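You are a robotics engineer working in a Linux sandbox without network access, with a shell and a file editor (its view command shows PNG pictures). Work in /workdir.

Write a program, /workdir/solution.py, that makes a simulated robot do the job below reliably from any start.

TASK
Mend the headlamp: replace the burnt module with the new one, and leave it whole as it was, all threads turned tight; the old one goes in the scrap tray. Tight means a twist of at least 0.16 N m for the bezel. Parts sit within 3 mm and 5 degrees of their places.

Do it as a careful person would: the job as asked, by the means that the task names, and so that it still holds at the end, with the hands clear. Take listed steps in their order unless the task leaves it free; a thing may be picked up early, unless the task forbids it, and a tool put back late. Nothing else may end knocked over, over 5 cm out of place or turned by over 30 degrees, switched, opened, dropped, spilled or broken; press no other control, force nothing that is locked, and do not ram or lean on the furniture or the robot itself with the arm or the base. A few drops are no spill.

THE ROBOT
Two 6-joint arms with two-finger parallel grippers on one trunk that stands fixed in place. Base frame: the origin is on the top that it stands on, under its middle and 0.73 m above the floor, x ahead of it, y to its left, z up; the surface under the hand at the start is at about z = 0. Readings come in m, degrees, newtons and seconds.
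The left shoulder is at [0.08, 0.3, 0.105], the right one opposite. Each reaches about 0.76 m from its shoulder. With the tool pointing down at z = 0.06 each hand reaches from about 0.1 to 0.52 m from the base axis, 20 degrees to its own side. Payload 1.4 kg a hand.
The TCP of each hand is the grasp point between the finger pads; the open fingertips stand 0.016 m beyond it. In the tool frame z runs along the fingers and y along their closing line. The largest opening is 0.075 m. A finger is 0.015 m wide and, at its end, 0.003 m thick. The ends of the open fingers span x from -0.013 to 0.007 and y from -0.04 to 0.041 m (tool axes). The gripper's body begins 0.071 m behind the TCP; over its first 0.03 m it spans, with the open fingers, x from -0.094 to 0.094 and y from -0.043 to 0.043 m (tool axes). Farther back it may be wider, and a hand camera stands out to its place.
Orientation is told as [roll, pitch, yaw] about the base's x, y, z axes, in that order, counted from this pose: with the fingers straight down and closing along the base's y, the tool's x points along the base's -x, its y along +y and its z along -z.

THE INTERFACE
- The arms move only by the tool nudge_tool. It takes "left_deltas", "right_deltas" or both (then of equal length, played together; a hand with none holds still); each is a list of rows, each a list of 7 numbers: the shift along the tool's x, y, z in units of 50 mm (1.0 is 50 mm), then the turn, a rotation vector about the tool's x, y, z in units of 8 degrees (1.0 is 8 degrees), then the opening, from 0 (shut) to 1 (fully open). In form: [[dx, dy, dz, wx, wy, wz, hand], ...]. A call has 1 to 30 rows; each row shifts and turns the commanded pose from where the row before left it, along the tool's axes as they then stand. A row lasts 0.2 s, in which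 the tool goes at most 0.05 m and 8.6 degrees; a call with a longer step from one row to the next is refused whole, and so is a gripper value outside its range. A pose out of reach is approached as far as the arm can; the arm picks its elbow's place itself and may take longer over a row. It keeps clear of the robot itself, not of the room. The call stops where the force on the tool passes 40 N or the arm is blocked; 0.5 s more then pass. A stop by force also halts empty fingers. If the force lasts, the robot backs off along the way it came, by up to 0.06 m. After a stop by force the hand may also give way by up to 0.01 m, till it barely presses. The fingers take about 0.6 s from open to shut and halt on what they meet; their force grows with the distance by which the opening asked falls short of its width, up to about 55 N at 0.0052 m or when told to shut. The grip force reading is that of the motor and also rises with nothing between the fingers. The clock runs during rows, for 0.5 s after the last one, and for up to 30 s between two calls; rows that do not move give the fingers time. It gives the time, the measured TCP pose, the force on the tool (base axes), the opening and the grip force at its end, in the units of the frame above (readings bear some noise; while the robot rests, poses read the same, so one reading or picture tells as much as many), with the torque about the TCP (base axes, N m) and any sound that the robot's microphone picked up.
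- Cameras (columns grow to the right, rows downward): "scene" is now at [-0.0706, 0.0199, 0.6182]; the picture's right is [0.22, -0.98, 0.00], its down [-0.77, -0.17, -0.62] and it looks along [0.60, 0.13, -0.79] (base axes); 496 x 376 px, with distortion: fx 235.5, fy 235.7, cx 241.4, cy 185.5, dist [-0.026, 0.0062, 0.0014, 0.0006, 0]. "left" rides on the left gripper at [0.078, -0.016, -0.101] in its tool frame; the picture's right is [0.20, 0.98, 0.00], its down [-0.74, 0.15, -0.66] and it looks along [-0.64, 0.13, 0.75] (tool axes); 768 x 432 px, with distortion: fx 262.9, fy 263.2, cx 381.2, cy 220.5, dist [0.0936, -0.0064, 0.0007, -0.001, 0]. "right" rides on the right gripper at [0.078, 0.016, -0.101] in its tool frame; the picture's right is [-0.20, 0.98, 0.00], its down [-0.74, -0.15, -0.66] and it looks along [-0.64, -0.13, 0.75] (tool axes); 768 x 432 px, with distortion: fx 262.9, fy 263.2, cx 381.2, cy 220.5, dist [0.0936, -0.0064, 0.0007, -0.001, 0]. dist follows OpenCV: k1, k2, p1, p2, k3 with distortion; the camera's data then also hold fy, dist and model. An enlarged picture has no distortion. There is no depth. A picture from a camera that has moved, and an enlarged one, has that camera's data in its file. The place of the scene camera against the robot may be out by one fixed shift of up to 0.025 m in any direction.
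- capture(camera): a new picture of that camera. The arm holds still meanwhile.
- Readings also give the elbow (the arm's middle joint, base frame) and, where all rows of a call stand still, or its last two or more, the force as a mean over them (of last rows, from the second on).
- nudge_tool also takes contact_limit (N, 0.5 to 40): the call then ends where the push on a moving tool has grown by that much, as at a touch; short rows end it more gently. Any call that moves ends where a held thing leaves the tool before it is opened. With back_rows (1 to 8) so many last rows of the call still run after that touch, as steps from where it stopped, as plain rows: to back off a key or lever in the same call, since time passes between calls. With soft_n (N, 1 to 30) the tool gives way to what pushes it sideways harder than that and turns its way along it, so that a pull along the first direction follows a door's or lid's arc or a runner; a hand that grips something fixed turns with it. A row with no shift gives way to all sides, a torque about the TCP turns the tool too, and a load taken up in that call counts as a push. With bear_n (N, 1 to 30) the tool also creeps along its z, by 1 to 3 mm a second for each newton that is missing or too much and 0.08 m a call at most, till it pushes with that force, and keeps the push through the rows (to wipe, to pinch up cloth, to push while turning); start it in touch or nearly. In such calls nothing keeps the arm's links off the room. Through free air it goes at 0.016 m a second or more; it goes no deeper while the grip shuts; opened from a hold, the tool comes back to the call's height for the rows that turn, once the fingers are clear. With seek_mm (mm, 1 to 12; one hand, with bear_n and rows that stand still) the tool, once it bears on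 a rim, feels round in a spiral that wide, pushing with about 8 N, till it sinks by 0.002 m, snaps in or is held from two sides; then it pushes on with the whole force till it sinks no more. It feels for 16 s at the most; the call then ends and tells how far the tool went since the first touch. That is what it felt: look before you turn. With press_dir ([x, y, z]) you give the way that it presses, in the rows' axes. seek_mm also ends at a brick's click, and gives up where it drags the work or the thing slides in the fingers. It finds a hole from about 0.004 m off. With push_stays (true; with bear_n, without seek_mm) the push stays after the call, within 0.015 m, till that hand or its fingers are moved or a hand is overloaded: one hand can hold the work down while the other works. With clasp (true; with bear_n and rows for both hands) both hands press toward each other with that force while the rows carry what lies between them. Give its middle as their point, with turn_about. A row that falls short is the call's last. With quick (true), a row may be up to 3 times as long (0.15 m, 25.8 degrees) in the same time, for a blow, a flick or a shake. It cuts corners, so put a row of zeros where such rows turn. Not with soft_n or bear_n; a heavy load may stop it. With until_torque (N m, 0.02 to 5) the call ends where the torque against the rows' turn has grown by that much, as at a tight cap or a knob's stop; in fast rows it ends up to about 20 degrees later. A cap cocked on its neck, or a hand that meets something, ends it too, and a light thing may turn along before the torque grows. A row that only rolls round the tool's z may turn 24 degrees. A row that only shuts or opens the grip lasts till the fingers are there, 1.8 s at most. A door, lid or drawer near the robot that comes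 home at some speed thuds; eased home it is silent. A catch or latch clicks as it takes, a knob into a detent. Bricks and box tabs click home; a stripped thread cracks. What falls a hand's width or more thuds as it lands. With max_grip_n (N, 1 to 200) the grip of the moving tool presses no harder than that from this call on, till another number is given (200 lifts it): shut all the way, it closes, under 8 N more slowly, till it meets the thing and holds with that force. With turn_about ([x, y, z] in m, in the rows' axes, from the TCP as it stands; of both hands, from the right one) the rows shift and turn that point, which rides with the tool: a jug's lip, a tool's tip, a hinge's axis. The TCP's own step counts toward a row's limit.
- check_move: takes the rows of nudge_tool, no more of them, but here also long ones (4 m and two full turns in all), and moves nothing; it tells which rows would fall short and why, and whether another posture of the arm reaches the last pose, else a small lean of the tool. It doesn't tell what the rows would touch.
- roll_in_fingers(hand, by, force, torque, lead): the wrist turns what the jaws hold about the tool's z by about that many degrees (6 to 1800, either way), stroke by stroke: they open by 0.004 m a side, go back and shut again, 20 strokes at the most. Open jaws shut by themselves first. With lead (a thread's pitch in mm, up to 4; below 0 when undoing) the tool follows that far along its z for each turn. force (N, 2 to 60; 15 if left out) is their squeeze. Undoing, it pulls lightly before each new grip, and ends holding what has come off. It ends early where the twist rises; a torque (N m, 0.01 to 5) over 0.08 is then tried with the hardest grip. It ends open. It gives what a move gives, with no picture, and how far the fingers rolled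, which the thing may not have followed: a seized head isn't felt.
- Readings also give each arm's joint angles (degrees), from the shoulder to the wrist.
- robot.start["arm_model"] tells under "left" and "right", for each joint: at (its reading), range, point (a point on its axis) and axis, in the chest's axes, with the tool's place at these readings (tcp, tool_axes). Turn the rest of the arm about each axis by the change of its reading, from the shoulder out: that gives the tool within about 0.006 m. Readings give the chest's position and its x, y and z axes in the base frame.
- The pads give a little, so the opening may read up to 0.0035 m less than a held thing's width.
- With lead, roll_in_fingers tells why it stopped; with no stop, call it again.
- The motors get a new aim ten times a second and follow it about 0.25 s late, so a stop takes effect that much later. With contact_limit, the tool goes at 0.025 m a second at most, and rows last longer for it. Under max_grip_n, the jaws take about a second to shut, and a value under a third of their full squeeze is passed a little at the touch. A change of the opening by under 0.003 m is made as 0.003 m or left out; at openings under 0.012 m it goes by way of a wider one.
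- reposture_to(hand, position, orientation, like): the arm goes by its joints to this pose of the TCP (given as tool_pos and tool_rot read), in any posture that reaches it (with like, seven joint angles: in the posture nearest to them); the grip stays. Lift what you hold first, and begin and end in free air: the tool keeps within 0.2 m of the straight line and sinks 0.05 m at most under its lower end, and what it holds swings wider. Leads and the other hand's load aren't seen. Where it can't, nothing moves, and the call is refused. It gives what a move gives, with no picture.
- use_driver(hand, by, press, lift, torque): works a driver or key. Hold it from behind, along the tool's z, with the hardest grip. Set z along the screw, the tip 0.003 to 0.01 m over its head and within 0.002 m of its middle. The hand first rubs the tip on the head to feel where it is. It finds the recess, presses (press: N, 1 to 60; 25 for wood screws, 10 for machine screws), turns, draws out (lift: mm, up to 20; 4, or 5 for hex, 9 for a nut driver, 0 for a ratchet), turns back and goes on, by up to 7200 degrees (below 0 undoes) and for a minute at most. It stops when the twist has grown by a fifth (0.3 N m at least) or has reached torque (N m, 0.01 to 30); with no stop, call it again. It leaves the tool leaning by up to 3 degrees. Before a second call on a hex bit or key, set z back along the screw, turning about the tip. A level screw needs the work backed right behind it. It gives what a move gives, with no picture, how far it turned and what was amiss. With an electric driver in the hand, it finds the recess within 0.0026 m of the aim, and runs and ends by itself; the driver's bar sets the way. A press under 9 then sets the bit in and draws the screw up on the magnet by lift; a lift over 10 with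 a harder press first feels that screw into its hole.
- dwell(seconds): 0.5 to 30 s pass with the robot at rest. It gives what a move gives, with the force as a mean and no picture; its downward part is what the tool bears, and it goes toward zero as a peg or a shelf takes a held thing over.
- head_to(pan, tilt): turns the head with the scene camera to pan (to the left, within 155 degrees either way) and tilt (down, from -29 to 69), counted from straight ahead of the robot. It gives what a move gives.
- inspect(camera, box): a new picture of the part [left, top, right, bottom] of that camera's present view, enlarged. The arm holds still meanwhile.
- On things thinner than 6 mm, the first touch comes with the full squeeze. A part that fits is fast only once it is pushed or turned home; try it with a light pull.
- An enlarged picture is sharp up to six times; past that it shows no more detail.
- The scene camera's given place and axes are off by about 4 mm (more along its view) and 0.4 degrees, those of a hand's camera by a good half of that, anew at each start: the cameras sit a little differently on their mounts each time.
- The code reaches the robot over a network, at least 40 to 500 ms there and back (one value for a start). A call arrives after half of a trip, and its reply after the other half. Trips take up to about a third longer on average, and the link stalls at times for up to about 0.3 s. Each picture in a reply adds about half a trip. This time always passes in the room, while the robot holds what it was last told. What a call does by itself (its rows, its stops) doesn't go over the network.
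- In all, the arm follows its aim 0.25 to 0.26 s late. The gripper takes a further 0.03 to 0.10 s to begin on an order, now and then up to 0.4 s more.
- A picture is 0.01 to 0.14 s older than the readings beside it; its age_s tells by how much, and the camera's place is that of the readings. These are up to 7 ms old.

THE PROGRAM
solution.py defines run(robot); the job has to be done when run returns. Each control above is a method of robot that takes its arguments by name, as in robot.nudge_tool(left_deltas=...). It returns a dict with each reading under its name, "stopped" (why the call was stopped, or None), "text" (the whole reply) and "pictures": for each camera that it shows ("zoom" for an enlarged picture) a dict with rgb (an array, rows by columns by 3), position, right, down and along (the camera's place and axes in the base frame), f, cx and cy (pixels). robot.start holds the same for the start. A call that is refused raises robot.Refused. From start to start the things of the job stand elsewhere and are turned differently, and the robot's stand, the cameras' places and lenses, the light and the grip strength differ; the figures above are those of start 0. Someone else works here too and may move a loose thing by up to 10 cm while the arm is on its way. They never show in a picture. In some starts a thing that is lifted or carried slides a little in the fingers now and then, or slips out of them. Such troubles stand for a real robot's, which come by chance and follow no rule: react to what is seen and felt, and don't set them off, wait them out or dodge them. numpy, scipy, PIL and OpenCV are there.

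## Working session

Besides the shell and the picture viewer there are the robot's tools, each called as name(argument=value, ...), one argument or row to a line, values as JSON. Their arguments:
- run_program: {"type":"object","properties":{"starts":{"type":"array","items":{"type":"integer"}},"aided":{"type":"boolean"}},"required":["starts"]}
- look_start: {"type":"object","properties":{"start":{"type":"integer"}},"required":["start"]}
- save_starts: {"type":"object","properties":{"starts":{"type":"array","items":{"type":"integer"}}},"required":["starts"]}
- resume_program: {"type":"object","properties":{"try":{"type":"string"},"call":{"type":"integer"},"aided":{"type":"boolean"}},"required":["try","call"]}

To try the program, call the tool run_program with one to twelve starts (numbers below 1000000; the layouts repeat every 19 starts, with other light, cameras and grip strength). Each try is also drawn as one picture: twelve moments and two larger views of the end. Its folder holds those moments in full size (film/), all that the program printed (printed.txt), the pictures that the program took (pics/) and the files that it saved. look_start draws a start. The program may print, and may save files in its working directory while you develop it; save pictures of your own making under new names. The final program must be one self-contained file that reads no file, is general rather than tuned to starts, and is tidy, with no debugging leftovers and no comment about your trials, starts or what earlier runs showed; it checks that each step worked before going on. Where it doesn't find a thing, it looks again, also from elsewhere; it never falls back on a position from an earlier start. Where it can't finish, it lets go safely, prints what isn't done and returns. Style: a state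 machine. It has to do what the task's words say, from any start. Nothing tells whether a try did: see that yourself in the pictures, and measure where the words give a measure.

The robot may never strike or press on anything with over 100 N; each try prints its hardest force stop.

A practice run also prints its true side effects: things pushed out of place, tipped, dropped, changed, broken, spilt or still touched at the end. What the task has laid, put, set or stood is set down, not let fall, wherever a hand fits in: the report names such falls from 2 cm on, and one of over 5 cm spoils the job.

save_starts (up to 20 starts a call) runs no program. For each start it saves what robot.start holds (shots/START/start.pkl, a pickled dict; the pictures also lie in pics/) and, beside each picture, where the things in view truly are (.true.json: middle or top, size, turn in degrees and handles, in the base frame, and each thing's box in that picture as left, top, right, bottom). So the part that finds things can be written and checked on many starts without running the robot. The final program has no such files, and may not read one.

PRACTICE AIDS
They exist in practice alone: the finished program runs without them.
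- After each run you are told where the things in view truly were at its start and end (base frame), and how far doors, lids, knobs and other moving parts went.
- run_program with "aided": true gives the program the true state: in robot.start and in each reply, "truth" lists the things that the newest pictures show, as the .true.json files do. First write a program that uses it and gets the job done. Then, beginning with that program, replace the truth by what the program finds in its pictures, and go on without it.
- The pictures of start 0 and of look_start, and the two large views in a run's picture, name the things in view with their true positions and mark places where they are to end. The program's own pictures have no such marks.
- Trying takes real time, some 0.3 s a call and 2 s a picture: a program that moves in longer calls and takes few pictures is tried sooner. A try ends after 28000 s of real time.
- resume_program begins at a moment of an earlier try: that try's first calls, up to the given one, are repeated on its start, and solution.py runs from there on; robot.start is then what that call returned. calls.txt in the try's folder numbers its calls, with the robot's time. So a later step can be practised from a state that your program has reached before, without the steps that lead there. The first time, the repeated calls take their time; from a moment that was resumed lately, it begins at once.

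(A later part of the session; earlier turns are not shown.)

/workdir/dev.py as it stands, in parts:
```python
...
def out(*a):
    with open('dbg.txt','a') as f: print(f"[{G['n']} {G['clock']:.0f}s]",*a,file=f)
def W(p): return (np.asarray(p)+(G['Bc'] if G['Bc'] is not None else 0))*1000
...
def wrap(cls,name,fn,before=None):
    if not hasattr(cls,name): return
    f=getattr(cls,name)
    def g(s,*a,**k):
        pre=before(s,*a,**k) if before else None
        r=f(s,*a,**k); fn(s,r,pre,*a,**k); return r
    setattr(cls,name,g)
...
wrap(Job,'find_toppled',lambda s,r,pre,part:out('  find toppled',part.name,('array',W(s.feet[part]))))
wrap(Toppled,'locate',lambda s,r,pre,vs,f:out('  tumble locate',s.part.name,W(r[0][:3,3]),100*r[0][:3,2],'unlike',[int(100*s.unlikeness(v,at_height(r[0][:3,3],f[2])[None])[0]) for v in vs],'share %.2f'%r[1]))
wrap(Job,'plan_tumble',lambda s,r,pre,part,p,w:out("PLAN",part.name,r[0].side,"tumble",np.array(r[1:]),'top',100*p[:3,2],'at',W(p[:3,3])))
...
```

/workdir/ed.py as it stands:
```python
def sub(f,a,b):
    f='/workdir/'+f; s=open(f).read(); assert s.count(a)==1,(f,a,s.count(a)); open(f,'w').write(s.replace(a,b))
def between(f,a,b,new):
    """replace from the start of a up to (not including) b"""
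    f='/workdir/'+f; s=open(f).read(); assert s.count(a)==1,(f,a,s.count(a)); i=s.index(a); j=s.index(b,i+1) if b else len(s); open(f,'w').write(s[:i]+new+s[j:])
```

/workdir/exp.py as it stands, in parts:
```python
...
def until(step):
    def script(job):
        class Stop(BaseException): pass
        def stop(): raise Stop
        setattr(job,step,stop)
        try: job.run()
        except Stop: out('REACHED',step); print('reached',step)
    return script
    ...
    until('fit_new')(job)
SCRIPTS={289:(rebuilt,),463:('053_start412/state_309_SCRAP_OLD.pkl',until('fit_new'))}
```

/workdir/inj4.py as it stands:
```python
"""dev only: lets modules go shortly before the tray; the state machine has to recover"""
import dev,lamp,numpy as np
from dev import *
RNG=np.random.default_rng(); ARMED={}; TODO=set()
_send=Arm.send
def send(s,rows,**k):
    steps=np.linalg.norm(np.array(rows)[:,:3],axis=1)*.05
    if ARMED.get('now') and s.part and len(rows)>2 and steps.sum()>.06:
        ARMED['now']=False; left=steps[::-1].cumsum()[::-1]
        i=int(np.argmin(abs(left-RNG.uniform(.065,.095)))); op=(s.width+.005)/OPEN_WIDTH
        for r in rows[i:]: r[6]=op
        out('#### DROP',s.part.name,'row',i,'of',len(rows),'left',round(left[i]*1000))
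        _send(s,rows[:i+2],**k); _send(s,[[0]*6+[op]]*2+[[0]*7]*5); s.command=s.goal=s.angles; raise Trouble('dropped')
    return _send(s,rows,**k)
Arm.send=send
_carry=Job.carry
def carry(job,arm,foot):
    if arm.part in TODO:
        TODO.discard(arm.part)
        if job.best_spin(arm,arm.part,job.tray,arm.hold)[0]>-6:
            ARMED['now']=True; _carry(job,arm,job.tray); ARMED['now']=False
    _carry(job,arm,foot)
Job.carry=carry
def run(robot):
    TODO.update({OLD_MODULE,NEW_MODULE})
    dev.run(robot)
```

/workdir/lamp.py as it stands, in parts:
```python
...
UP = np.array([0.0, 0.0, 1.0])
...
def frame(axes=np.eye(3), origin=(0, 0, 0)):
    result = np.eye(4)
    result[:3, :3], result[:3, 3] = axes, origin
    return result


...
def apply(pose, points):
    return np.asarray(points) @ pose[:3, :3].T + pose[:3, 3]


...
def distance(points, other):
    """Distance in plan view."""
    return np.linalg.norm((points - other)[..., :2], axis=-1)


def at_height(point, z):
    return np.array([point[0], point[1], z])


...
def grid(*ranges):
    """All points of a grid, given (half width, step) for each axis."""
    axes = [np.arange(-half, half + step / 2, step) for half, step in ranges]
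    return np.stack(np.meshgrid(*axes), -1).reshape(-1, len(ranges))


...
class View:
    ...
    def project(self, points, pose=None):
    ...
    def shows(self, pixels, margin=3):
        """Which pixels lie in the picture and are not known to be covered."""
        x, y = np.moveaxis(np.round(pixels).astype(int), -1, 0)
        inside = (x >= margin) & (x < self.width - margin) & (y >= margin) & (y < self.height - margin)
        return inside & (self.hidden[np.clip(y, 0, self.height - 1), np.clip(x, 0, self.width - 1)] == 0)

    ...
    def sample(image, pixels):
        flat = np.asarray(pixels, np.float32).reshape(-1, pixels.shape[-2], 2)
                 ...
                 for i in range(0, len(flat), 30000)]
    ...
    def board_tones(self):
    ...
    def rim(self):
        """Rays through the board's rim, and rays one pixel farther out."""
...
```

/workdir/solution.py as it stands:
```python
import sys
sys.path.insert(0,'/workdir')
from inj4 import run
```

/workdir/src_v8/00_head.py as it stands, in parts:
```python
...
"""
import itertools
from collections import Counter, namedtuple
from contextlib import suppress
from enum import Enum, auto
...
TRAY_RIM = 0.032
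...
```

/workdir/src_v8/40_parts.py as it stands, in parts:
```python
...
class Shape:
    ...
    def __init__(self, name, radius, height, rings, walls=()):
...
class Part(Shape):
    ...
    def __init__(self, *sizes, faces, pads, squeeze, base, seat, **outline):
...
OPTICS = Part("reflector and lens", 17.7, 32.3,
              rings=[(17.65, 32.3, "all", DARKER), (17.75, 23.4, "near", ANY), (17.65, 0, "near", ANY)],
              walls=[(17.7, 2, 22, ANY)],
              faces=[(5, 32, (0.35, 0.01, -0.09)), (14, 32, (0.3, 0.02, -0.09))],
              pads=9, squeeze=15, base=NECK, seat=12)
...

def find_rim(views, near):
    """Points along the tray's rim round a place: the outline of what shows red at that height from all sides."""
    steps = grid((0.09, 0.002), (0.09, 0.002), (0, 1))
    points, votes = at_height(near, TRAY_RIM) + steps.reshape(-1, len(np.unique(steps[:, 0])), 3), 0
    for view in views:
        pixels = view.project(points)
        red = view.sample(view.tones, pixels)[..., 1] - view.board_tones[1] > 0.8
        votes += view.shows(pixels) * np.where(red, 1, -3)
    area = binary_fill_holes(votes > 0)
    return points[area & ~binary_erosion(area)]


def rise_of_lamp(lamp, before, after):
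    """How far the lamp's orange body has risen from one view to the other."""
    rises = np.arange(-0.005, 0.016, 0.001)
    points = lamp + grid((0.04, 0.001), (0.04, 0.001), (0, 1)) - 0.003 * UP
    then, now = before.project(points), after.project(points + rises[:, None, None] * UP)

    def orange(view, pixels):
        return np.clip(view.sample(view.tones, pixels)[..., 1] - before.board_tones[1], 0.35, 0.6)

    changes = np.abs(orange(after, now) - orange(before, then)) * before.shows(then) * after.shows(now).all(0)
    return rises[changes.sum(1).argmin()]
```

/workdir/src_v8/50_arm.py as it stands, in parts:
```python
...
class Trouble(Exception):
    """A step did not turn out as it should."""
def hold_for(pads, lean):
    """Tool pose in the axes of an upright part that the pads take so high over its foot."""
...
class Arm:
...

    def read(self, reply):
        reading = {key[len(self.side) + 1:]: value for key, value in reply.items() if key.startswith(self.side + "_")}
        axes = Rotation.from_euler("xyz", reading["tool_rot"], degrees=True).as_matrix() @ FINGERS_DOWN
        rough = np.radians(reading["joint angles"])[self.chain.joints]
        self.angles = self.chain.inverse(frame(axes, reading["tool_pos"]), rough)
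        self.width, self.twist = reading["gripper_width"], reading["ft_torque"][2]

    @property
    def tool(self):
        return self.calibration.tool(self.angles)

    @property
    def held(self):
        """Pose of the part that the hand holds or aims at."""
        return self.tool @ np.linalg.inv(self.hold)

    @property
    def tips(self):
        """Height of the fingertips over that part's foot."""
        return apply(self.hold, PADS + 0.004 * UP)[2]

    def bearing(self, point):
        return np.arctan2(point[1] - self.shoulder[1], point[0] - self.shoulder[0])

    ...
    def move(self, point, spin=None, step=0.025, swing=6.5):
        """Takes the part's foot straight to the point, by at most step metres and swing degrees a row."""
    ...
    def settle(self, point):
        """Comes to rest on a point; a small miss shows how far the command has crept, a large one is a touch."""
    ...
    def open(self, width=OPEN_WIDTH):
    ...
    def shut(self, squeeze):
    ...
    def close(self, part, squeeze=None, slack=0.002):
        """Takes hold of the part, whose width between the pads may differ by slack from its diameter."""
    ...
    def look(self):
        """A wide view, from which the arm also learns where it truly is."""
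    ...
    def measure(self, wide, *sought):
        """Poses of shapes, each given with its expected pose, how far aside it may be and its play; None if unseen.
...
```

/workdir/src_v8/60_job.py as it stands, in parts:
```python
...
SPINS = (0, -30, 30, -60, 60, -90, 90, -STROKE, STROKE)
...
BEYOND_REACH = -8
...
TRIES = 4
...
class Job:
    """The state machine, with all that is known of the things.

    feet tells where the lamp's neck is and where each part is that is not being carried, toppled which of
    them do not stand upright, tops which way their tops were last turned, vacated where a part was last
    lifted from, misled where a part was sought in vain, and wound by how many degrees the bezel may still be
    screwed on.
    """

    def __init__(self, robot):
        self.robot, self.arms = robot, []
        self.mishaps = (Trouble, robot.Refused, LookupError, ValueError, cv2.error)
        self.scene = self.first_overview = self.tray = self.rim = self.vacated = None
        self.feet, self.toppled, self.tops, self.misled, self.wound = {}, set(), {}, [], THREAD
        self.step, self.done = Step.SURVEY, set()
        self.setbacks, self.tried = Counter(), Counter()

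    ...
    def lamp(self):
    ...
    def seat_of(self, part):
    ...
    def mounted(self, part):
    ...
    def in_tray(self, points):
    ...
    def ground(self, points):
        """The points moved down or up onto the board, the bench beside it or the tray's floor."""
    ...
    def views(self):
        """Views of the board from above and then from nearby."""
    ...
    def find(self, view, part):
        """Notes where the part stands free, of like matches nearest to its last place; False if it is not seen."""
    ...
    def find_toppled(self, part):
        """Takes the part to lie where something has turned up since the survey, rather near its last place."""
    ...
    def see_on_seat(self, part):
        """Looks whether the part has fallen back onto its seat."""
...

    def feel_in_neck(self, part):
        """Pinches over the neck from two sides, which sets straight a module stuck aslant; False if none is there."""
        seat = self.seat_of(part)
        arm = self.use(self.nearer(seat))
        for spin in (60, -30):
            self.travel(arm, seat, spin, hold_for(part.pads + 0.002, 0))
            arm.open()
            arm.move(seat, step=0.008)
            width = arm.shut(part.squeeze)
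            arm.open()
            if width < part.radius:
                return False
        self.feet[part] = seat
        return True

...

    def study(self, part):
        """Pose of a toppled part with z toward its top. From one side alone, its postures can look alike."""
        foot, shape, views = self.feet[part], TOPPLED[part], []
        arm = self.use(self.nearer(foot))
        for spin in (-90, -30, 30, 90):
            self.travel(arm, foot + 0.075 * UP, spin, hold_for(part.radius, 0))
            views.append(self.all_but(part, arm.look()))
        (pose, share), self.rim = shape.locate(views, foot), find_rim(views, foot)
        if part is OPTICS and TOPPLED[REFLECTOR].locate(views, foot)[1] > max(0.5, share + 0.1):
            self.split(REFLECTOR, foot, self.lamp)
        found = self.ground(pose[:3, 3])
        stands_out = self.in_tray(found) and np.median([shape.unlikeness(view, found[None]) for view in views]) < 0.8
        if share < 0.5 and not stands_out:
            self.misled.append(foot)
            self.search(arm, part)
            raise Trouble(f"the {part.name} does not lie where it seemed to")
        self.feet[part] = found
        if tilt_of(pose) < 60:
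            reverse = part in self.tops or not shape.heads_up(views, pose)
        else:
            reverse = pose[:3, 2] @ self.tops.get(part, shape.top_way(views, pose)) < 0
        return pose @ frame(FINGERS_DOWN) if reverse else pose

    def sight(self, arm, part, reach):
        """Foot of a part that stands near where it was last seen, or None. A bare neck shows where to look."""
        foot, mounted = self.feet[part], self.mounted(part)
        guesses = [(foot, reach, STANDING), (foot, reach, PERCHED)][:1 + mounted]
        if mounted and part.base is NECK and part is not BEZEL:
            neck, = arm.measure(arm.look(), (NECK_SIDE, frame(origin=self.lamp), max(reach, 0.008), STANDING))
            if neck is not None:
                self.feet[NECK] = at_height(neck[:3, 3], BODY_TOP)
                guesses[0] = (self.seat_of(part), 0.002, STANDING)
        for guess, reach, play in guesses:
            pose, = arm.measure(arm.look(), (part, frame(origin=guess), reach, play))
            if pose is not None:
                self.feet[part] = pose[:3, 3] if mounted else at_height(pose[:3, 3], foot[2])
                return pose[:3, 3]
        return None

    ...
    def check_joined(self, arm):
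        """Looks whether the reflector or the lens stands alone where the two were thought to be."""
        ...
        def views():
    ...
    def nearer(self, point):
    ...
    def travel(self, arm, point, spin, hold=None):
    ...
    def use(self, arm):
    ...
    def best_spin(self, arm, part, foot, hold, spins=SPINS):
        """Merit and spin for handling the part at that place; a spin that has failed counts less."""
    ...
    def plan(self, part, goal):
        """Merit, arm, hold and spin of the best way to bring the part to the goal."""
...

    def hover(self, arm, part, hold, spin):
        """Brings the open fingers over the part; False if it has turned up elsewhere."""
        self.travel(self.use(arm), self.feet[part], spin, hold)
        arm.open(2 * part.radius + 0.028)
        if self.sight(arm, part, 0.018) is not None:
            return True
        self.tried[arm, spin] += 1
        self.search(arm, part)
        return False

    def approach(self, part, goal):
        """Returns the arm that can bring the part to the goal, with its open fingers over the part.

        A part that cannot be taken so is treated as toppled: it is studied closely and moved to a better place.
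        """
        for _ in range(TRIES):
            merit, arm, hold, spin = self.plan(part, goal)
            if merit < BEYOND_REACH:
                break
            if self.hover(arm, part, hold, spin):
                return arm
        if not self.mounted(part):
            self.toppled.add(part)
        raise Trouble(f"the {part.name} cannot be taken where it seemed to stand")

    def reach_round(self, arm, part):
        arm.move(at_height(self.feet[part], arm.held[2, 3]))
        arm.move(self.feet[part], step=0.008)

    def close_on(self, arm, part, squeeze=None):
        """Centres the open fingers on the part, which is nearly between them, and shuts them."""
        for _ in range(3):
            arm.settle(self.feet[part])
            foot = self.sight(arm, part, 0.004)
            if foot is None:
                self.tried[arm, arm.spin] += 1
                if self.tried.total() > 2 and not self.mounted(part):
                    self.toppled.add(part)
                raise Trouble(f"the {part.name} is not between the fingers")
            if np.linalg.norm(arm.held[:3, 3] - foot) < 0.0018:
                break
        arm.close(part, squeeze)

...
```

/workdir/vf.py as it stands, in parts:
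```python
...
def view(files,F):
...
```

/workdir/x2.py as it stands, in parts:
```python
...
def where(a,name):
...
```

```bash
cd /workdir && python3 - <<'E'
from ed import *
P,A,J='src/40_parts.py','src/50_arm.py','src/60_job.py'
between(P,'def find_rim(','def rise_of_lamp(','''def shows_tray(view, points):
    return view.sample(view.tones, view.project(points))[..., 1] - view.board_tones[1] > 0.8


def find_rim(views, near):
    """Points along the tray's rim round a place: the outline of what shows red at that height from all sides."""
    points = at_height(near, TRAY_RIM) + grid((0.09, 0.002), (0.09, 0.002), (0, 1))
    votes = sum(view.shows(view.project(points)) * np.where(shows_tray(view, points), 1, -3) for view in views)
    area = binary_fill_holes(votes.reshape(math.isqrt(len(points)), -1) > 0)
    return points[np.ravel(area & ~binary_erosion(area))]


''')
sub('src/00_head.py','import itertools\n','import itertools\nimport math\n')
sub(A,'''    def bearing(self''','''    @property
    def blocked(self):
        """Whether something holds the hand up over its goal."""
        return (self.tool - self.calibration.tool(self.goal))[2, 3] > 0.006

    def bearing(self''')
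between(J,'    def feel_in_neck(','    def study(','''    def pinch(self, part, foot):
        """Pinches from two sides, which sets straight a module or a lens stuck aslant; False if nothing is there."""
        arm, hold, spins = self.use(self.nearer(foot)), hold_for(0.0165, 0), SPINS
        for _ in range(2):
            spin = self.best_spin(arm, part, foot, hold, spins)[1]
            spins = [other for other in SPINS if 80 <= abs(other - spin) <= 100]
            self.travel(arm, foot, spin, hold)
            arm.open(2 * part.radius + 0.036)
            arm.move(foot, step=0.008)
            width = arm.shut(part.squeeze)
            arm.open(2 * part.radius + 0.036)
            if width < part.radius:
                return False
        self.feet[part] = foot
        return True

    def search(self, arm, part):
        """Finds a part that is not where it was, first from where the hand is."""
        self.toppled.discard(part)
        if part is OPTICS:
            self.check_joined(arm)
        if self.find(arm.look(), part) or not part.sinks and self.see_on_seat(part):
            return
        if any(self.find(view, part) for view in self.views()):
            return
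        if (part is OPTICS or part.sinks and not self.mounted(OPTICS)) and self.pinch(part, self.seat_of(part)):
            return
        self.find_toppled(part)
        raise Trouble(f"the {part.name} has toppled")

''')
between(J,'        found = self.ground(pose[:3, 3])\n','            self.misled.append(foot)','''        found = self.ground(pose[:3, 3])
        unlikeness = min(shape.unlikeness(view, pose[None, :3, 3] - part.radius * UP) for view in views)
        if unlikeness > 0.85 or share < (0.35 if self.in_tray(found) else 0.5):
''')
sub(J,'''            pose, = arm.measure(arm.look(), (part, frame(origin=guess), reach, play))
            if pose is not None:
''','''            view = arm.look()
            pose, = arm.measure(view, (part, frame(origin=guess), reach, play))
            if pose is not None and (mounted or shows_tray(view, apply(pose, part.face_points)).mean() < 0.5):
''')
between(J,'    def hover(self','    def reach_round(','''    def hover(self, arm, part, hold, spin):
        """Brings the open fingers over the part; False if it had to be searched for.

        Optics that are in their place but do not look right may have their lens stuck aslant.
        """
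        foot = self.feet[part]
        self.travel(self.use(arm), foot, spin, hold)
        arm.open(2 * part.radius + 0.028)
        if self.sight(arm, part, 0.018) is not None:
            return True
        self.tried[arm, spin] += 1
        self.search(arm, part)
        if part is OPTICS and not self.mounted(part) and distance(self.feet[part], foot) < 0.015:
            self.pinch(part, self.feet[part])
        return False

    def beside_tray(self, part):
        foot = self.feet[part]
        return part.sinks and not self.mounted(part) and not self.in_tray(foot) and distance(foot, self.tray) < 0.085

    def approach(self, part, goal):
        """Returns the arm that can bring the part to the goal, with its open fingers over the part.

        A part that cannot be taken so is treated as toppled: it is studied closely and moved to a better place.
        """
        for _ in range(TRIES):
            merit, arm, hold, spin = self.plan(part, goal)
            if merit < BEYOND_REACH:
                break
            if self.hover(arm, part, hold, spin):
                if self.beside_tray(part):
                    break
                return arm
        if not self.mounted(part):
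            self.toppled.add(part)
        raise Trouble(f"the {part.name} cannot be taken where it seemed to stand")

''')
sub(J,'''            if foot is None:
                self.tried[arm, arm.spin] += 1
''','''            if foot is None or arm.blocked:
                self.tried[arm, arm.spin] += 1
''')
sub(J,'''        arm.settle(self.feet[part])
        arm.close(part, slack''','''        arm.settle(self.feet[part])
        if arm.blocked:
            raise Trouble(f"the fingers do not get round the {part.name}")
        arm.close(part, slack''')
sub('dev.py',"[int(100*s.unlikeness(v,at_height(r[0][:3,3],f[2])[None])[0]) for v in vs]","[int(100*s.unlikeness(v,r[0][None,:3,3]-s.radius*UP)[0]) for v in vs]")
open('dev.py','a').write("wrap(Job,'pinch',lambda s,r,pre,p,f:out('PLAN pinched',p.name,W(f),r))\n")
s=open('exp.py').read(); s=s[:s.index('SCRIPTS=')]+"SCRIPTS={380:('066_start437/state_252_FIT_OPTICS.pkl',until('fit_bezel')),464:('066_start444/state_296_SCRAP_OLD.pkl',until('fit_new')),277:('066_start439/state_198_SCRAP_OLD.pkl',until('fit_new')),317:('066_start441/state_181_SCRAP_OLD.pkl',until('fit_new'))}\n"; open('exp.py','w').write(s)
E
python3 build.py; awk 'length>120' lamp.py; python3 -c "
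import lamp
for s in lamp.SPINS: print(s,[o for o in lamp.SPINS if 80<=abs(o-s)<=100])"; cp stub.py solution.py; ls runs/066_start437 | grep -E "_25[0-9]"; ls runs/066_start441 | grep -E "_18[0-9]"; ls runs/066_start444 | grep _29; ls runs/066_start439 | grep _19; grep -E "^(252) " runs/066_start437/calls.txt; grep -E "^181 " runs/066_start441/calls.txt
```

```text
0 [-90, 90, -100, 100]
-30 [60]
30 [-60]
-60 [30]
60 [-30]
-90 [0]
90 [0]
-100 [0]
100 [0]
state_251_RECOVER.pkl
state_252_FIT_OPTICS.pkl
state_180_RECOVER.pkl
state_181_SCRAP_OLD.pkl
state_295_RECOVER.pkl
state_296_SCRAP_OLD.pkl
state_197_RECOVER.pkl
state_198_SCRAP_OLD.pkl
252 380.2 s nudge_tool
181 317.5 s nudge_tool
```

resume_program(
  try="066_start437",
  call=252,
  aided=true,
)

```text
start 437: the program ran to its end; ended at 499 s after 88 calls; force stops 0; side effects: none; picture: runs/067_start437/film.png
truly, at the start (base frame, m): new module middle [0.402, -0.144, 0.023], turned 163.0 degrees; lens middle [0.32, -0.1, 0.08], turned -90.0 degrees; bezel middle [0.32, -0.1, 0.067], turned -90.0 degrees; scrap tray top [0.415, 0.085, 0.016], turned -90.0 degrees; headlamp board middle [0.365, -0.1, 0.012], turned -90.0 degrees; headlamp body middle [0.319, -0.1, 0.031], turned -90.0 degrees; scrap tray middle [0.415, 0.085, 0.022], turned -90.0 degrees; headlamp leaflet middle [0.633, -0.1, 0.133], turned -90.0 degrees
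truly, at the end (base frame, m): reflector middle [0.32, -0.101, 0.067], turned -37.0 degrees; lens middle [0.321, -0.102, 0.08], turned -3.0 degrees; bezel middle [0.24, -0.181, 0.036], turned 21.0 degrees; burnt module middle [0.416, 0.084, 0.027], turned -30.0 degrees; scrap tray top [0.415, 0.085, 0.016], turned -90.0 degrees; headlamp body middle [0.319, -0.101, 0.031], turned -90.0 degrees; headlamp board middle [0.365, -0.1, 0.012], turned -90.0 degrees; scrap tray middle [0.415, 0.085, 0.022], turned -90.0 degrees; headlamp leaflet middle [0.633, -0.1, 0.133], turned -90.0 degrees
reached fit_bezel
```

```bash
cd /workdir; grep -E "TRUTH (refl|lens|headlamp)|PLAN|TROUBLE|close|find.*array|=====" runs/067_start437/dbg.txt | cut -c1-100 | sed 's/      TRUTH/T/; s/ yaw.*//' | uniq -f2 | head -24
```

```text
[0 380s] T lens [243.0 -28.0  24.0] tilt 24
[0 380s] T headlamp body [ 319.0 -101.0   12.0] tilt 0
[252 380s] ===== FIT_OPTICS
[252 380s] PLAN reflector and lens right lean 10 0 5.4
[261 382s]   find reflector and lens 261 ('array', array([244.5, -26.5,  12.0]))
[265 395s] T reflector [241.0 -29.0  12.0] tilt 0
[265 395s] T lens [243.0 -27.0  26.0] tilt 22
[266 396s] T lens [243.0 -27.0  27.0] tilt 21
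[271 409s] T reflector [244.0 -27.0  12.0] tilt 0
[271 409s] T lens [244.0 -26.0  28.0] tilt 18
[272 410s] T lens [245.0 -25.0  28.0] tilt 14
[272 410s] PLAN pinched reflector and lens [244.5 -26.5  12.0] True
[272 410s] PLAN reflector and lens right lean 0 30 5.1
[282 418s]   find reflector and lens 282 ('array', array([243.5, -26.5,  12.0]))
[287 432s] T lens [244.0 -28.0  29.0] tilt 0
[292 444s] T reflector [244.0 -28.0  12.0] tilt 0
[293 445s] T reflector [244.0 -29.0  12.0] tilt 0
[293 445s] T lens [244.0 -30.0  29.0] tilt 0
[293 445s] PLAN pinched reflector and lens [243.5 -26.5  12.0] True
[293 445s] PLAN reflector and lens right lean 0 -30 5.1
[303 456s] PLAN reflector and lens right lean 0 -30 5.2
[313 472s] close r foot [243.2 -29.8  11.5] tilt 0.3 spin -30 err [-0.2 -0.6 -0.7] F [0.5, 0.8, -0.1
[314 474s] T reflector [244.0 -29.0  74.0] tilt 0
[314 474s] T lens [244.0 -29.0  91.0] tilt 0
```

resume_program(
  try="066_start441",
  call=181,
  aided=true,
)

```text
start 441: the program ran to its end; ended at 496 s after 71 calls; force stops 0; side effects: none; picture: runs/068_start441/film.png
truly, at the start (base frame, m): new module middle [0.329, -0.15, 0.023], turned 168.0 degrees; lens middle [0.22, 0.0, 0.08], turned -90.0 degrees; bezel middle [0.22, 0.0, 0.067], turned -90.0 degrees; scrap tray top [0.316, 0.021, 0.016], turned -118.0 degrees; scrap tray middle [0.316, 0.021, 0.022], turned -118.0 degrees; headlamp leaflet middle [0.533, 0.0, 0.133], turned -90.0 degrees; headlamp board middle [0.265, 0.0, 0.012], turned -90.0 degrees; headlamp body middle [0.219, 0.0, 0.031], turned -90.0 degrees
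truly, at the end (base frame, m): new module middle [0.329, -0.15, 0.023], turned 168.0 degrees; reflector middle [0.295, 0.14, 0.024], turned -30.0 degrees; lens middle [0.296, 0.14, 0.037], turned -30.0 degrees; bezel middle [0.141, 0.082, 0.036], turned 18.0 degrees; burnt module middle [0.345, 0.027, 0.028], turned 52.0 degrees; scrap tray top [0.317, 0.02, 0.016], turned -118.0 degrees; scrap tray middle [0.317, 0.02, 0.022], turned -118.0 degrees; headlamp board middle [0.265, 0.0, 0.012], turned -90.0 degrees; headlamp body middle [0.218, 0.0, 0.031], turned -90.0 degrees; headlamp leaflet middle [0.533, 0.0, 0.133], turned -90.0 degrees
Trying to put the burnt module in the scrap tray: the burnt module has toppled.
Trying to put the burnt module in the scrap tray: the burnt module has toppled.
reached fit_new
```

resume_program(
  try="066_start439",
  call=198,
  aided=true,
)

```text
start 439: the program ran to its end; ended at 386 s after 62 calls; force stops 0; side effects: none; picture: runs/069_start439/film.png
truly, at the start (base frame, m): new module middle [0.424, -0.172, 0.023], turned -56.0 degrees; lens middle [0.32, 0.0, 0.08], turned -90.0 degrees; bezel middle [0.32, 0.0, 0.067], turned -90.0 degrees; scrap tray top [0.415, 0.185, 0.016], turned -90.0 degrees; scrap tray middle [0.415, 0.185, 0.022], turned -90.0 degrees; headlamp board middle [0.365, 0.0, 0.012], turned -90.0 degrees; headlamp body middle [0.319, 0.0, 0.031], turned -90.0 degrees; headlamp leaflet middle [0.633, 0.0, 0.133], turned -90.0 degrees
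truly, at the end (base frame, m): new module middle [0.424, -0.172, 0.023], turned -56.0 degrees; reflector middle [0.395, 0.074, 0.024], turned -67.0 degrees; lens middle [0.396, 0.074, 0.037], turned -67.0 degrees; bezel middle [0.24, 0.08, 0.036], turned 57.0 degrees; burnt module middle [0.405, 0.202, 0.027], turned -93.0 degrees; scrap tray top [0.416, 0.189, 0.016], turned -92.0 degrees; scrap tray middle [0.416, 0.189, 0.022], turned -92.0 degrees; headlamp board middle [0.365, 0.0, 0.012], turned -90.0 degrees; headlamp body middle [0.319, 0.0, 0.031], turned -90.0 degrees; headlamp leaflet middle [0.633, 0.0, 0.133], turned -90.0 degrees
Trying to put the burnt module in the scrap tray: the burnt module cannot be taken where it seemed to stand.
reached fit_new
```

resume_program(
  try="066_start444",
  call=296,
  aided=true,
)

```text
start 444: the program ran to its end; ended at 541 s after 43 calls; force stops 0; side effects: none; picture: runs/070_start444/film.png
truly, at the start (base frame, m): new module middle [0.428, -0.112, 0.023], turned 96.0 degrees; lens middle [0.32, 0.0, 0.08], turned -90.0 degrees; bezel middle [0.32, 0.0, 0.067], turned -90.0 degrees; scrap tray top [0.415, 0.185, 0.016], turned -90.0 degrees; scrap tray middle [0.415, 0.185, 0.022], turned -90.0 degrees; headlamp board middle [0.365, 0.0, 0.012], turned -90.0 degrees; headlamp body middle [0.319, 0.0, 0.031], turned -90.0 degrees; headlamp leaflet middle [0.633, 0.0, 0.133], turned -90.0 degrees
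truly, at the end (base frame, m): new module middle [0.428, -0.112, 0.023], turned 96.0 degrees; reflector middle [0.386, -0.204, 0.024], turned 75.0 degrees; lens middle [0.386, -0.203, 0.037], turned -122.0 degrees; bezel middle [0.241, -0.079, 0.036], turned 28.0 degrees; burnt module middle [0.418, 0.186, 0.027], turned 31.0 degrees; scrap tray top [0.416, 0.186, 0.016], turned -90.0 degrees; scrap tray middle [0.416, 0.186, 0.022], turned -90.0 degrees; headlamp board middle [0.365, 0.0, 0.012], turned -90.0 degrees; headlamp body middle [0.319, 0.0, 0.031], turned -89.0 degrees; headlamp leaflet middle [0.633, 0.0, 0.133], turned -90.0 degrees
Trying to put the burnt module in the scrap tray: the burnt module cannot be taken where it seemed to stand.
reached fit_new
```

```bash
cd /workdir && python3 - <<'E'
from ed import *
J='src/60_job.py'
between(J,'    feet tells where the lamp','    """\n\n    def __init__(self, robot):\n        self.robot, self.arms','''    feet tells where the lamp's neck is and where each part is that is not being carried, toppled which of
    them do not stand upright, tops which way their tops were last turned, vacated where a part was last
    lifted from, misled where a part was sought in vain, rim where the tray's rim runs near the part last
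    studied, and wound by how many degrees the bezel may still be screwed on.
''')
sub('src/40_parts.py','''def shows_tray(view, points):
''','''def shows_tray(view, points):
    """Which of the points have the tray's red in the view."""
''')
sub(J,'''    def beside_tray(self, part):
''','''    def beside_tray(self, part):
        """Whether a module stands so near to the tray that a finger might come down on the rim."""
''')
E
python3 build.py; awk 'length>120' lamp.py; python3 -m pyflakes lamp.py 2>&1 | head; python3 -c "import lamp; print('ok')"; grep -nE "open\(.*['\"]|pickle|truth|dev\b|feel_in_neck" lamp.py; cp lamp.py lamp_071.py; cp lamp.py solution.py; cp -r src src_v9; wc -l solution.py
```

```text
python3.13: No module named pyflakes
ok
1744 solution.py
```

run_program(
  starts=[524,525,526,527,528,529,530,531,532,533,534,535],
)

```text
start 524: the program ran to its end; ended at 719 s after 456 calls; force stops 0; side effects: none; picture: runs/071_start524/film.png
truly, at the start (base frame, m): new module middle [0.455, -0.046, 0.023], turned 101.0 degrees; lens middle [0.32, 0.0, 0.08], turned -90.0 degrees; bezel middle [0.32, 0.0, 0.067], turned -90.0 degrees; scrap tray top [0.415, 0.185, 0.016], turned -90.0 degrees; scrap tray middle [0.415, 0.185, 0.022], turned -90.0 degrees; headlamp board middle [0.365, 0.0, 0.012], turned -90.0 degrees; headlamp body middle [0.319, 0.0, 0.031], turned -90.0 degrees; headlamp leaflet middle [0.633, 0.0, 0.133], turned -90.0 degrees
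truly, at the end (base frame, m): new module middle [0.319, 0.0, 0.054], turned -101.0 degrees; reflector middle [0.319, -0.001, 0.067], turned -87.0 degrees; lens middle [0.319, -0.001, 0.08], turned -86.0 degrees; bezel middle [0.32, 0.0, 0.067], turned 26.0 degrees; burnt module middle [0.417, 0.185, 0.027], turned -54.0 degrees; scrap tray top [0.415, 0.185, 0.016], turned -90.0 degrees; scrap tray middle [0.415, 0.185, 0.022], turned -90.0 degrees; headlamp body middle [0.319, 0.0, 0.031], turned -91.0 degrees; headlamp board middle [0.365, 0.0, 0.012], turned -90.0 degrees
Trying to put the burnt module in the scrap tray: the left arm stopped (stopped in row 4 (left hand): the held thing left the tool; the commanded pose is now the measured one).
Trying to put in the new module: the right arm stopped (stopped in row 8 (right hand): the held thing left the tool; the commanded pose is now the measured one).
The headlamp is mended and the burnt module is in the scrap tray.

start 525: the program ran to its end; ended at 627 s after 423 calls; force stops 0; side effects: none; picture: runs/071_start525/film.png
truly, at the start (base frame, m): new module middle [0.392, -0.011, 0.023], turned 138.0 degrees; lens middle [0.32, 0.0, 0.08], turned -90.0 degrees; bezel middle [0.32, 0.0, 0.067], turned -90.0 degrees; scrap tray top [0.415, 0.185, 0.016], turned -90.0 degrees; scrap tray middle [0.415, 0.185, 0.022], turned -90.0 degrees; headlamp board middle [0.365, 0.0, 0.012], turned -90.0 degrees; headlamp body middle [0.319, 0.0, 0.031], turned -90.0 degrees; headlamp leaflet middle [0.633, 0.0, 0.133], turned -90.0 degrees
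truly, at the end (base frame, m): new module middle [0.319, 0.0, 0.054], turned 146.0 degrees; reflector middle [0.319, 0.0, 0.067], turned -86.0 degrees; lens middle [0.318, -0.001, 0.08], turned -86.0 degrees; bezel middle [0.32, 0.0, 0.067], turned 24.0 degrees; burnt module middle [0.416, 0.184, 0.027], turned -26.0 degrees; scrap tray top [0.415, 0.185, 0.016], turned -90.0 degrees; scrap tray middle [0.415, 0.185, 0.022], turned -90.0 degrees; headlamp body middle [0.319, 0.0, 0.031], turned -91.0 degrees; headlamp board middle [0.365, 0.0, 0.012], turned -90.0 degrees
The headlamp is mended and the burnt module is in the scrap tray.

start 526: the program ran to its end; ended at 574 s after 388 calls; force stops 0; side effects: none; picture: runs/071_start526/film.png
truly, at the start (base frame, m): new module middle [0.391, -0.026, 0.023], turned -45.0 degrees; lens middle [0.27, 0.1, 0.08], turned -90.0 degrees; bezel middle [0.27, 0.1, 0.067], turned -90.0 degrees; scrap tray top [0.365, 0.285, 0.016], turned -90.0 degrees; scrap tray middle [0.365, 0.285, 0.022], turned -90.0 degrees; headlamp board middle [0.315, 0.1, 0.012], turned -90.0 degrees; headlamp body middle [0.269, 0.1, 0.031], turned -90.0 degrees; headlamp leaflet middle [0.583, 0.1, 0.133], turned -90.0 degrees
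truly, at the end (base frame, m): lens middle [0.269, 0.1, 0.08], turned -89.0 degrees; bezel middle [0.27, 0.1, 0.067], turned 32.0 degrees; burnt module middle [0.367, 0.285, 0.027], turned -47.0 degrees; scrap tray top [0.365, 0.285, 0.016], turned -90.0 degrees; scrap tray middle [0.365, 0.285, 0.022], turned -90.0 degrees; headlamp body middle [0.269, 0.1, 0.031], turned -91.0 degrees; headlamp board middle [0.315, 0.1, 0.012], turned -90.0 degrees; headlamp leaflet middle [0.583, 0.1, 0.133], turned -90.0 degrees
The headlamp is mended and the burnt module is in the scrap tray.

start 527: the program ran to its end; ended at 555 s after 403 calls; force stops 0; side effects: none; picture: runs/071_start527/film.png
truly, at the start (base frame, m): new module middle [0.459, -0.228, 0.023], turned -156.0 degrees; lens middle [0.32, -0.05, 0.08], turned -90.0 degrees; bezel middle [0.32, -0.05, 0.067], turned -90.0 degrees; scrap tray top [0.413, -0.018, 0.016], turned -97.0 degrees; headlamp board middle [0.365, -0.05, 0.012], turned -90.0 degrees; headlamp body middle [0.319, -0.05, 0.031], turned -90.0 degrees; scrap tray middle [0.413, -0.018, 0.022], turned -97.0 degrees; headlamp leaflet middle [0.633, -0.05, 0.133], turned -90.0 degrees
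truly, at the end (base frame, m): new module middle [0.319, -0.05, 0.054], turned -62.0 degrees; lens middle [0.319, -0.049, 0.08], turned -151.0 degrees; bezel middle [0.32, -0.05, 0.067], turned -32.0 degrees; burnt module middle [0.414, -0.017, 0.027], turned -95.0 degrees; scrap tray top [0.413, -0.018, 0.016], turned -97.0 degrees; headlamp body middle [0.319, -0.05, 0.031], turned -91.0 degrees; headlamp board middle [0.365, -0.05, 0.012], turned -90.0 degrees; scrap tray middle [0.413, -0.018, 0.022], turned -97.0 degrees
The headlamp is mended and the burnt module is in the scrap tray.

start 528: the program ran to its end; ended at 519 s after 396 calls; force stops 0; side effects: none; picture: runs/071_start528/film.png
truly, at the start (base frame, m): new module middle [0.421, -0.187, 0.023], turned 125.0 degrees; lens middle [0.32, 0.0, 0.08], turned -90.0 degrees; bezel middle [0.32, 0.0, 0.067], turned -90.0 degrees; scrap tray top [0.415, 0.185, 0.016], turned -90.0 degrees; scrap tray middle [0.415, 0.185, 0.022], turned -90.0 degrees; headlamp board middle [0.365, 0.0, 0.012], turned -90.0 degrees; headlamp body middle [0.319, 0.0, 0.031], turned -90.0 degrees; headlamp leaflet middle [0.633, 0.0, 0.133], turned -90.0 degrees
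truly, at the end (base frame, m): reflector middle [0.319, 0.0, 0.067], turned -88.0 degrees; lens middle [0.319, 0.0, 0.08], turned -88.0 degrees; bezel middle [0.32, 0.0, 0.067], turned 25.0 degrees; burnt module middle [0.416, 0.185, 0.027], turned -56.0 degrees; scrap tray top [0.415, 0.185, 0.016], turned -90.0 degrees; scrap tray middle [0.415, 0.185, 0.022], turned -90.0 degrees; headlamp body middle [0.319, 0.0, 0.031], turned -91.0 degrees; headlamp board middle [0.365, 0.0, 0.012], turned -90.0 degrees
The headlamp is mended and the burnt module is in the scrap tray.

start 529: the program ran to its end; ended at 622 s after 393 calls; force stops 0; side effects: none; picture: runs/071_start529/film.png
truly, at the start (base frame, m): new module middle [0.436, -0.279, 0.023], turned -108.0 degrees; lens middle [0.32, -0.1, 0.08], turned -90.0 degrees; bezel middle [0.32, -0.1, 0.067], turned -90.0 degrees; scrap tray top [0.415, 0.085, 0.016], turned -90.0 degrees; headlamp board middle [0.365, -0.1, 0.012], turned -90.0 degrees; headlamp body middle [0.319, -0.1, 0.031], turned -90.0 degrees; scrap tray middle [0.415, 0.085, 0.022], turned -90.0 degrees; headlamp leaflet middle [0.633, -0.1, 0.133], turned -90.0 degrees
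truly, at the end (base frame, m): new module middle [0.319, -0.101, 0.054], turned -13.0 degrees; lens middle [0.319, -0.101, 0.08], turned -118.0 degrees; bezel middle [0.32, -0.1, 0.067], turned 30.0 degrees; burnt module middle [0.415, 0.085, 0.027], turned -65.0 degrees; scrap tray top [0.415, 0.085, 0.016], turned -90.0 degrees; headlamp body middle [0.319, -0.1, 0.031], turned -91.0 degrees; headlamp board middle [0.365, -0.1, 0.012], turned -90.0 degrees; scrap tray middle [0.415, 0.085, 0.022], turned -90.0 degrees; headlamp leaflet middle [0.633, -0.1, 0.133], turned -90.0 degrees
The headlamp is mended and the burnt module is in the scrap tray.

start 530: the program ran to its end; ended at 550 s after 407 calls; force stops 0; side effects: none; picture: runs/071_start530/film.png
truly, at the start (base frame, m): new module middle [0.456, -0.082, 0.023], turned 136.0 degrees; lens middle [0.32, 0.0, 0.08], turned -90.0 degrees; bezel middle [0.32, 0.0, 0.067], turned -90.0 degrees; scrap tray top [0.415, 0.185, 0.016], turned -90.0 degrees; scrap tray middle [0.415, 0.185, 0.022], turned -90.0 degrees; headlamp board middle [0.365, 0.0, 0.012], turned -90.0 degrees; headlamp body middle [0.319, 0.0, 0.031], turned -90.0 degrees; headlamp leaflet middle [0.633, 0.0, 0.133], turned -90.0 degrees
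truly, at the end (base frame, m): lens middle [0.319, 0.001, 0.08], turned -91.0 degrees; bezel middle [0.32, 0.0, 0.067], turned 27.0 degrees; burnt module middle [0.417, 0.184, 0.027], turned -27.0 degrees; scrap tray top [0.415, 0.185, 0.016], turned -90.0 degrees; scrap tray middle [0.415, 0.185, 0.022], turned -90.0 degrees; headlamp body middle [0.319, 0.0, 0.031], turned -91.0 degrees; headlamp board middle [0.365, 0.0, 0.012], turned -90.0 degrees
The headlamp is mended and the burnt module is in the scrap tray.

start 531: the program ran to its end; ended at 535 s after 410 calls; force stops 0; side effects: none; picture: runs/071_start531/film.png
truly, at the start (base frame, m): new module middle [0.394, 0.005, 0.023], turned 124.0 degrees; lens middle [0.32, 0.05, 0.08], turned -90.0 degrees; bezel middle [0.32, 0.05, 0.067], turned -90.0 degrees; scrap tray top [0.415, 0.235, 0.016], turned -90.0 degrees; scrap tray middle [0.415, 0.235, 0.022], turned -90.0 degrees; headlamp board middle [0.365, 0.05, 0.012], turned -90.0 degrees; headlamp body middle [0.319, 0.05, 0.031], turned -90.0 degrees; headlamp leaflet middle [0.633, 0.05, 0.133], turned -90.0 degrees
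truly, at the end (base frame, m): lens middle [0.319, 0.05, 0.08], turned -112.0 degrees; bezel middle [0.32, 0.05, 0.067], turned 33.0 degrees; burnt module middle [0.416, 0.236, 0.027], turned -53.0 degrees; scrap tray top [0.415, 0.235, 0.016], turned -90.0 degrees; scrap tray middle [0.415, 0.235, 0.022], turned -90.0 degrees; headlamp body middle [0.319, 0.05, 0.031], turned -91.0 degrees; headlamp board middle [0.365, 0.05, 0.012], turned -90.0 degrees
The headlamp is mended and the burnt module is in the scrap tray.

start 532: the program ran to its end; ended at 556 s after 408 calls; force stops 0; side effects: none; picture: runs/071_start532/film.png
truly, at the start (base frame, m): new module middle [0.402, -0.144, 0.023], turned 163.0 degrees; lens middle [0.32, -0.1, 0.08], turned -90.0 degrees; bezel middle [0.32, -0.1, 0.067], turned -90.0 degrees; scrap tray top [0.415, 0.085, 0.016], turned -90.0 degrees; headlamp board middle [0.365, -0.1, 0.012], turned -90.0 degrees; headlamp body middle [0.319, -0.1, 0.031], turned -90.0 degrees; scrap tray middle [0.415, 0.085, 0.022], turned -90.0 degrees; headlamp leaflet middle [0.633, -0.1, 0.133], turned -90.0 degrees
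truly, at the end (base frame, m): new module middle [0.319, -0.1, 0.054], turned 175.0 degrees; lens middle [0.319, -0.099, 0.08], turned -86.0 degrees; bezel middle [0.32, -0.1, 0.067], turned 30.0 degrees; burnt module middle [0.414, 0.086, 0.027], turned -63.0 degrees; scrap tray top [0.415, 0.085, 0.016], turned -90.0 degrees; headlamp body middle [0.319, -0.1, 0.031], turned -91.0 degrees; headlamp board middle [0.365, -0.1, 0.012], turned -90.0 degrees; scrap tray middle [0.415, 0.085, 0.022], turned -90.0 degrees; headlamp leaflet middle [0.633, -0.1, 0.133], turned -90.0 degrees
The headlamp is mended and the burnt module is in the scrap tray.

start 533: the program ran to its end; ended at 580 s after 401 calls; force stops 0; side effects: none; picture: runs/071_start533/film.png
truly, at the start (base frame, m): new module middle [0.392, -0.086, 0.023], turned -175.0 degrees; lens middle [0.27, -0.05, 0.08], turned -90.0 degrees; bezel middle [0.27, -0.05, 0.067], turned -90.0 degrees; scrap tray top [0.365, 0.135, 0.016], turned -90.0 degrees; scrap tray middle [0.365, 0.135, 0.022], turned -90.0 degrees; headlamp board middle [0.315, -0.05, 0.012], turned -90.0 degrees; headlamp body middle [0.269, -0.05, 0.031], turned -90.0 degrees; headlamp leaflet middle [0.583, -0.05, 0.133], turned -90.0 degrees
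truly, at the end (base frame, m): new module middle [0.269, -0.049, 0.054], turned -99.0 degrees; reflector middle [0.269, -0.05, 0.067], turned -91.0 degrees; lens middle [0.269, -0.05, 0.08], turned -91.0 degrees; bezel middle [0.27, -0.05, 0.067], turned 24.0 degrees; burnt module middle [0.365, 0.135, 0.027], turned -58.0 degrees; scrap tray top [0.365, 0.135, 0.016], turned -90.0 degrees; scrap tray middle [0.365, 0.135, 0.022], turned -90.0 degrees; headlamp body middle [0.269, -0.05, 0.031], turned -91.0 degrees; headlamp board middle [0.315, -0.05, 0.012], turned -90.0 degrees; headlamp leaflet middle [0.583, -0.05, 0.133], turned -90.0 degrees
The headlamp is mended and the burnt module is in the scrap tray.

start 534: the program ran to its end; ended at 645 s after 407 calls; force stops 0; side effects: none; picture: runs/071_start534/film.png
truly, at the start (base frame, m): new module middle [0.424, -0.172, 0.023], turned -56.0 degrees; lens middle [0.32, 0.0, 0.08], turned -90.0 degrees; bezel middle [0.32, 0.0, 0.067], turned -90.0 degrees; scrap tray top [0.415, 0.185, 0.016], turned -90.0 degrees; scrap tray middle [0.415, 0.185, 0.022], turned -90.0 degrees; headlamp board middle [0.365, 0.0, 0.012], turned -90.0 degrees; headlamp body middle [0.319, 0.0, 0.031], turned -90.0 degrees; headlamp leaflet middle [0.633, 0.0, 0.133], turned -90.0 degrees
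truly, at the end (base frame, m): lens middle [0.319, 0.001, 0.08], turned -87.0 degrees; bezel middle [0.32, 0.0, 0.067], turned 27.0 degrees; burnt module middle [0.416, 0.185, 0.027], turned -58.0 degrees; scrap tray top [0.415, 0.185, 0.016], turned -90.0 degrees; scrap tray middle [0.415, 0.185, 0.022], turned -90.0 degrees; headlamp body middle [0.319, 0.0, 0.031], turned -91.0 degrees; headlamp board middle [0.365, 0.0, 0.012], turned -90.0 degrees
The headlamp is mended and the burnt module is in the scrap tray.

start 535: the program ran to its end; ended at 615 s after 468 calls; force stops 0; side effects: none; picture: runs/071_start535/film.png
truly, at the start (base frame, m): new module middle [0.386, -0.207, 0.023], turned 118.0 degrees; lens middle [0.27, -0.05, 0.08], turned -90.0 degrees; bezel middle [0.27, -0.05, 0.067], turned -90.0 degrees; scrap tray top [0.374, -0.081, 0.016], turned -142.0 degrees; scrap tray middle [0.374, -0.081, 0.022], turned -142.0 degrees; headlamp board middle [0.315, -0.05, 0.012], turned -90.0 degrees; headlamp body middle [0.269, -0.05, 0.031], turned -90.0 degrees; headlamp leaflet middle [0.583, -0.05, 0.133], turned -90.0 degrees
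truly, at the end (base frame, m): new module middle [0.27, -0.05, 0.054], turned 151.0 degrees; lens middle [0.269, -0.05, 0.08], turned -90.0 degrees; bezel middle [0.27, -0.05, 0.067], turned 8.0 degrees; burnt module middle [0.375, -0.082, 0.027], turned -164.0 degrees; scrap tray top [0.374, -0.081, 0.016], turned -142.0 degrees; scrap tray middle [0.374, -0.081, 0.022], turned -142.0 degrees; headlamp body middle [0.269, -0.05, 0.031], turned -91.0 degrees; headlamp board middle [0.315, -0.05, 0.012], turned -90.0 degrees; headlamp leaflet middle [0.583, -0.05, 0.133], turned -90.0 degrees
Trying to put back the bezel: the bezel left the fingers.
The headlamp is mended and the burnt module is in the scrap tray.
```

```bash
cd /workdir; cmp solution.py lamp_071.py && echo same
```

```text
same
```

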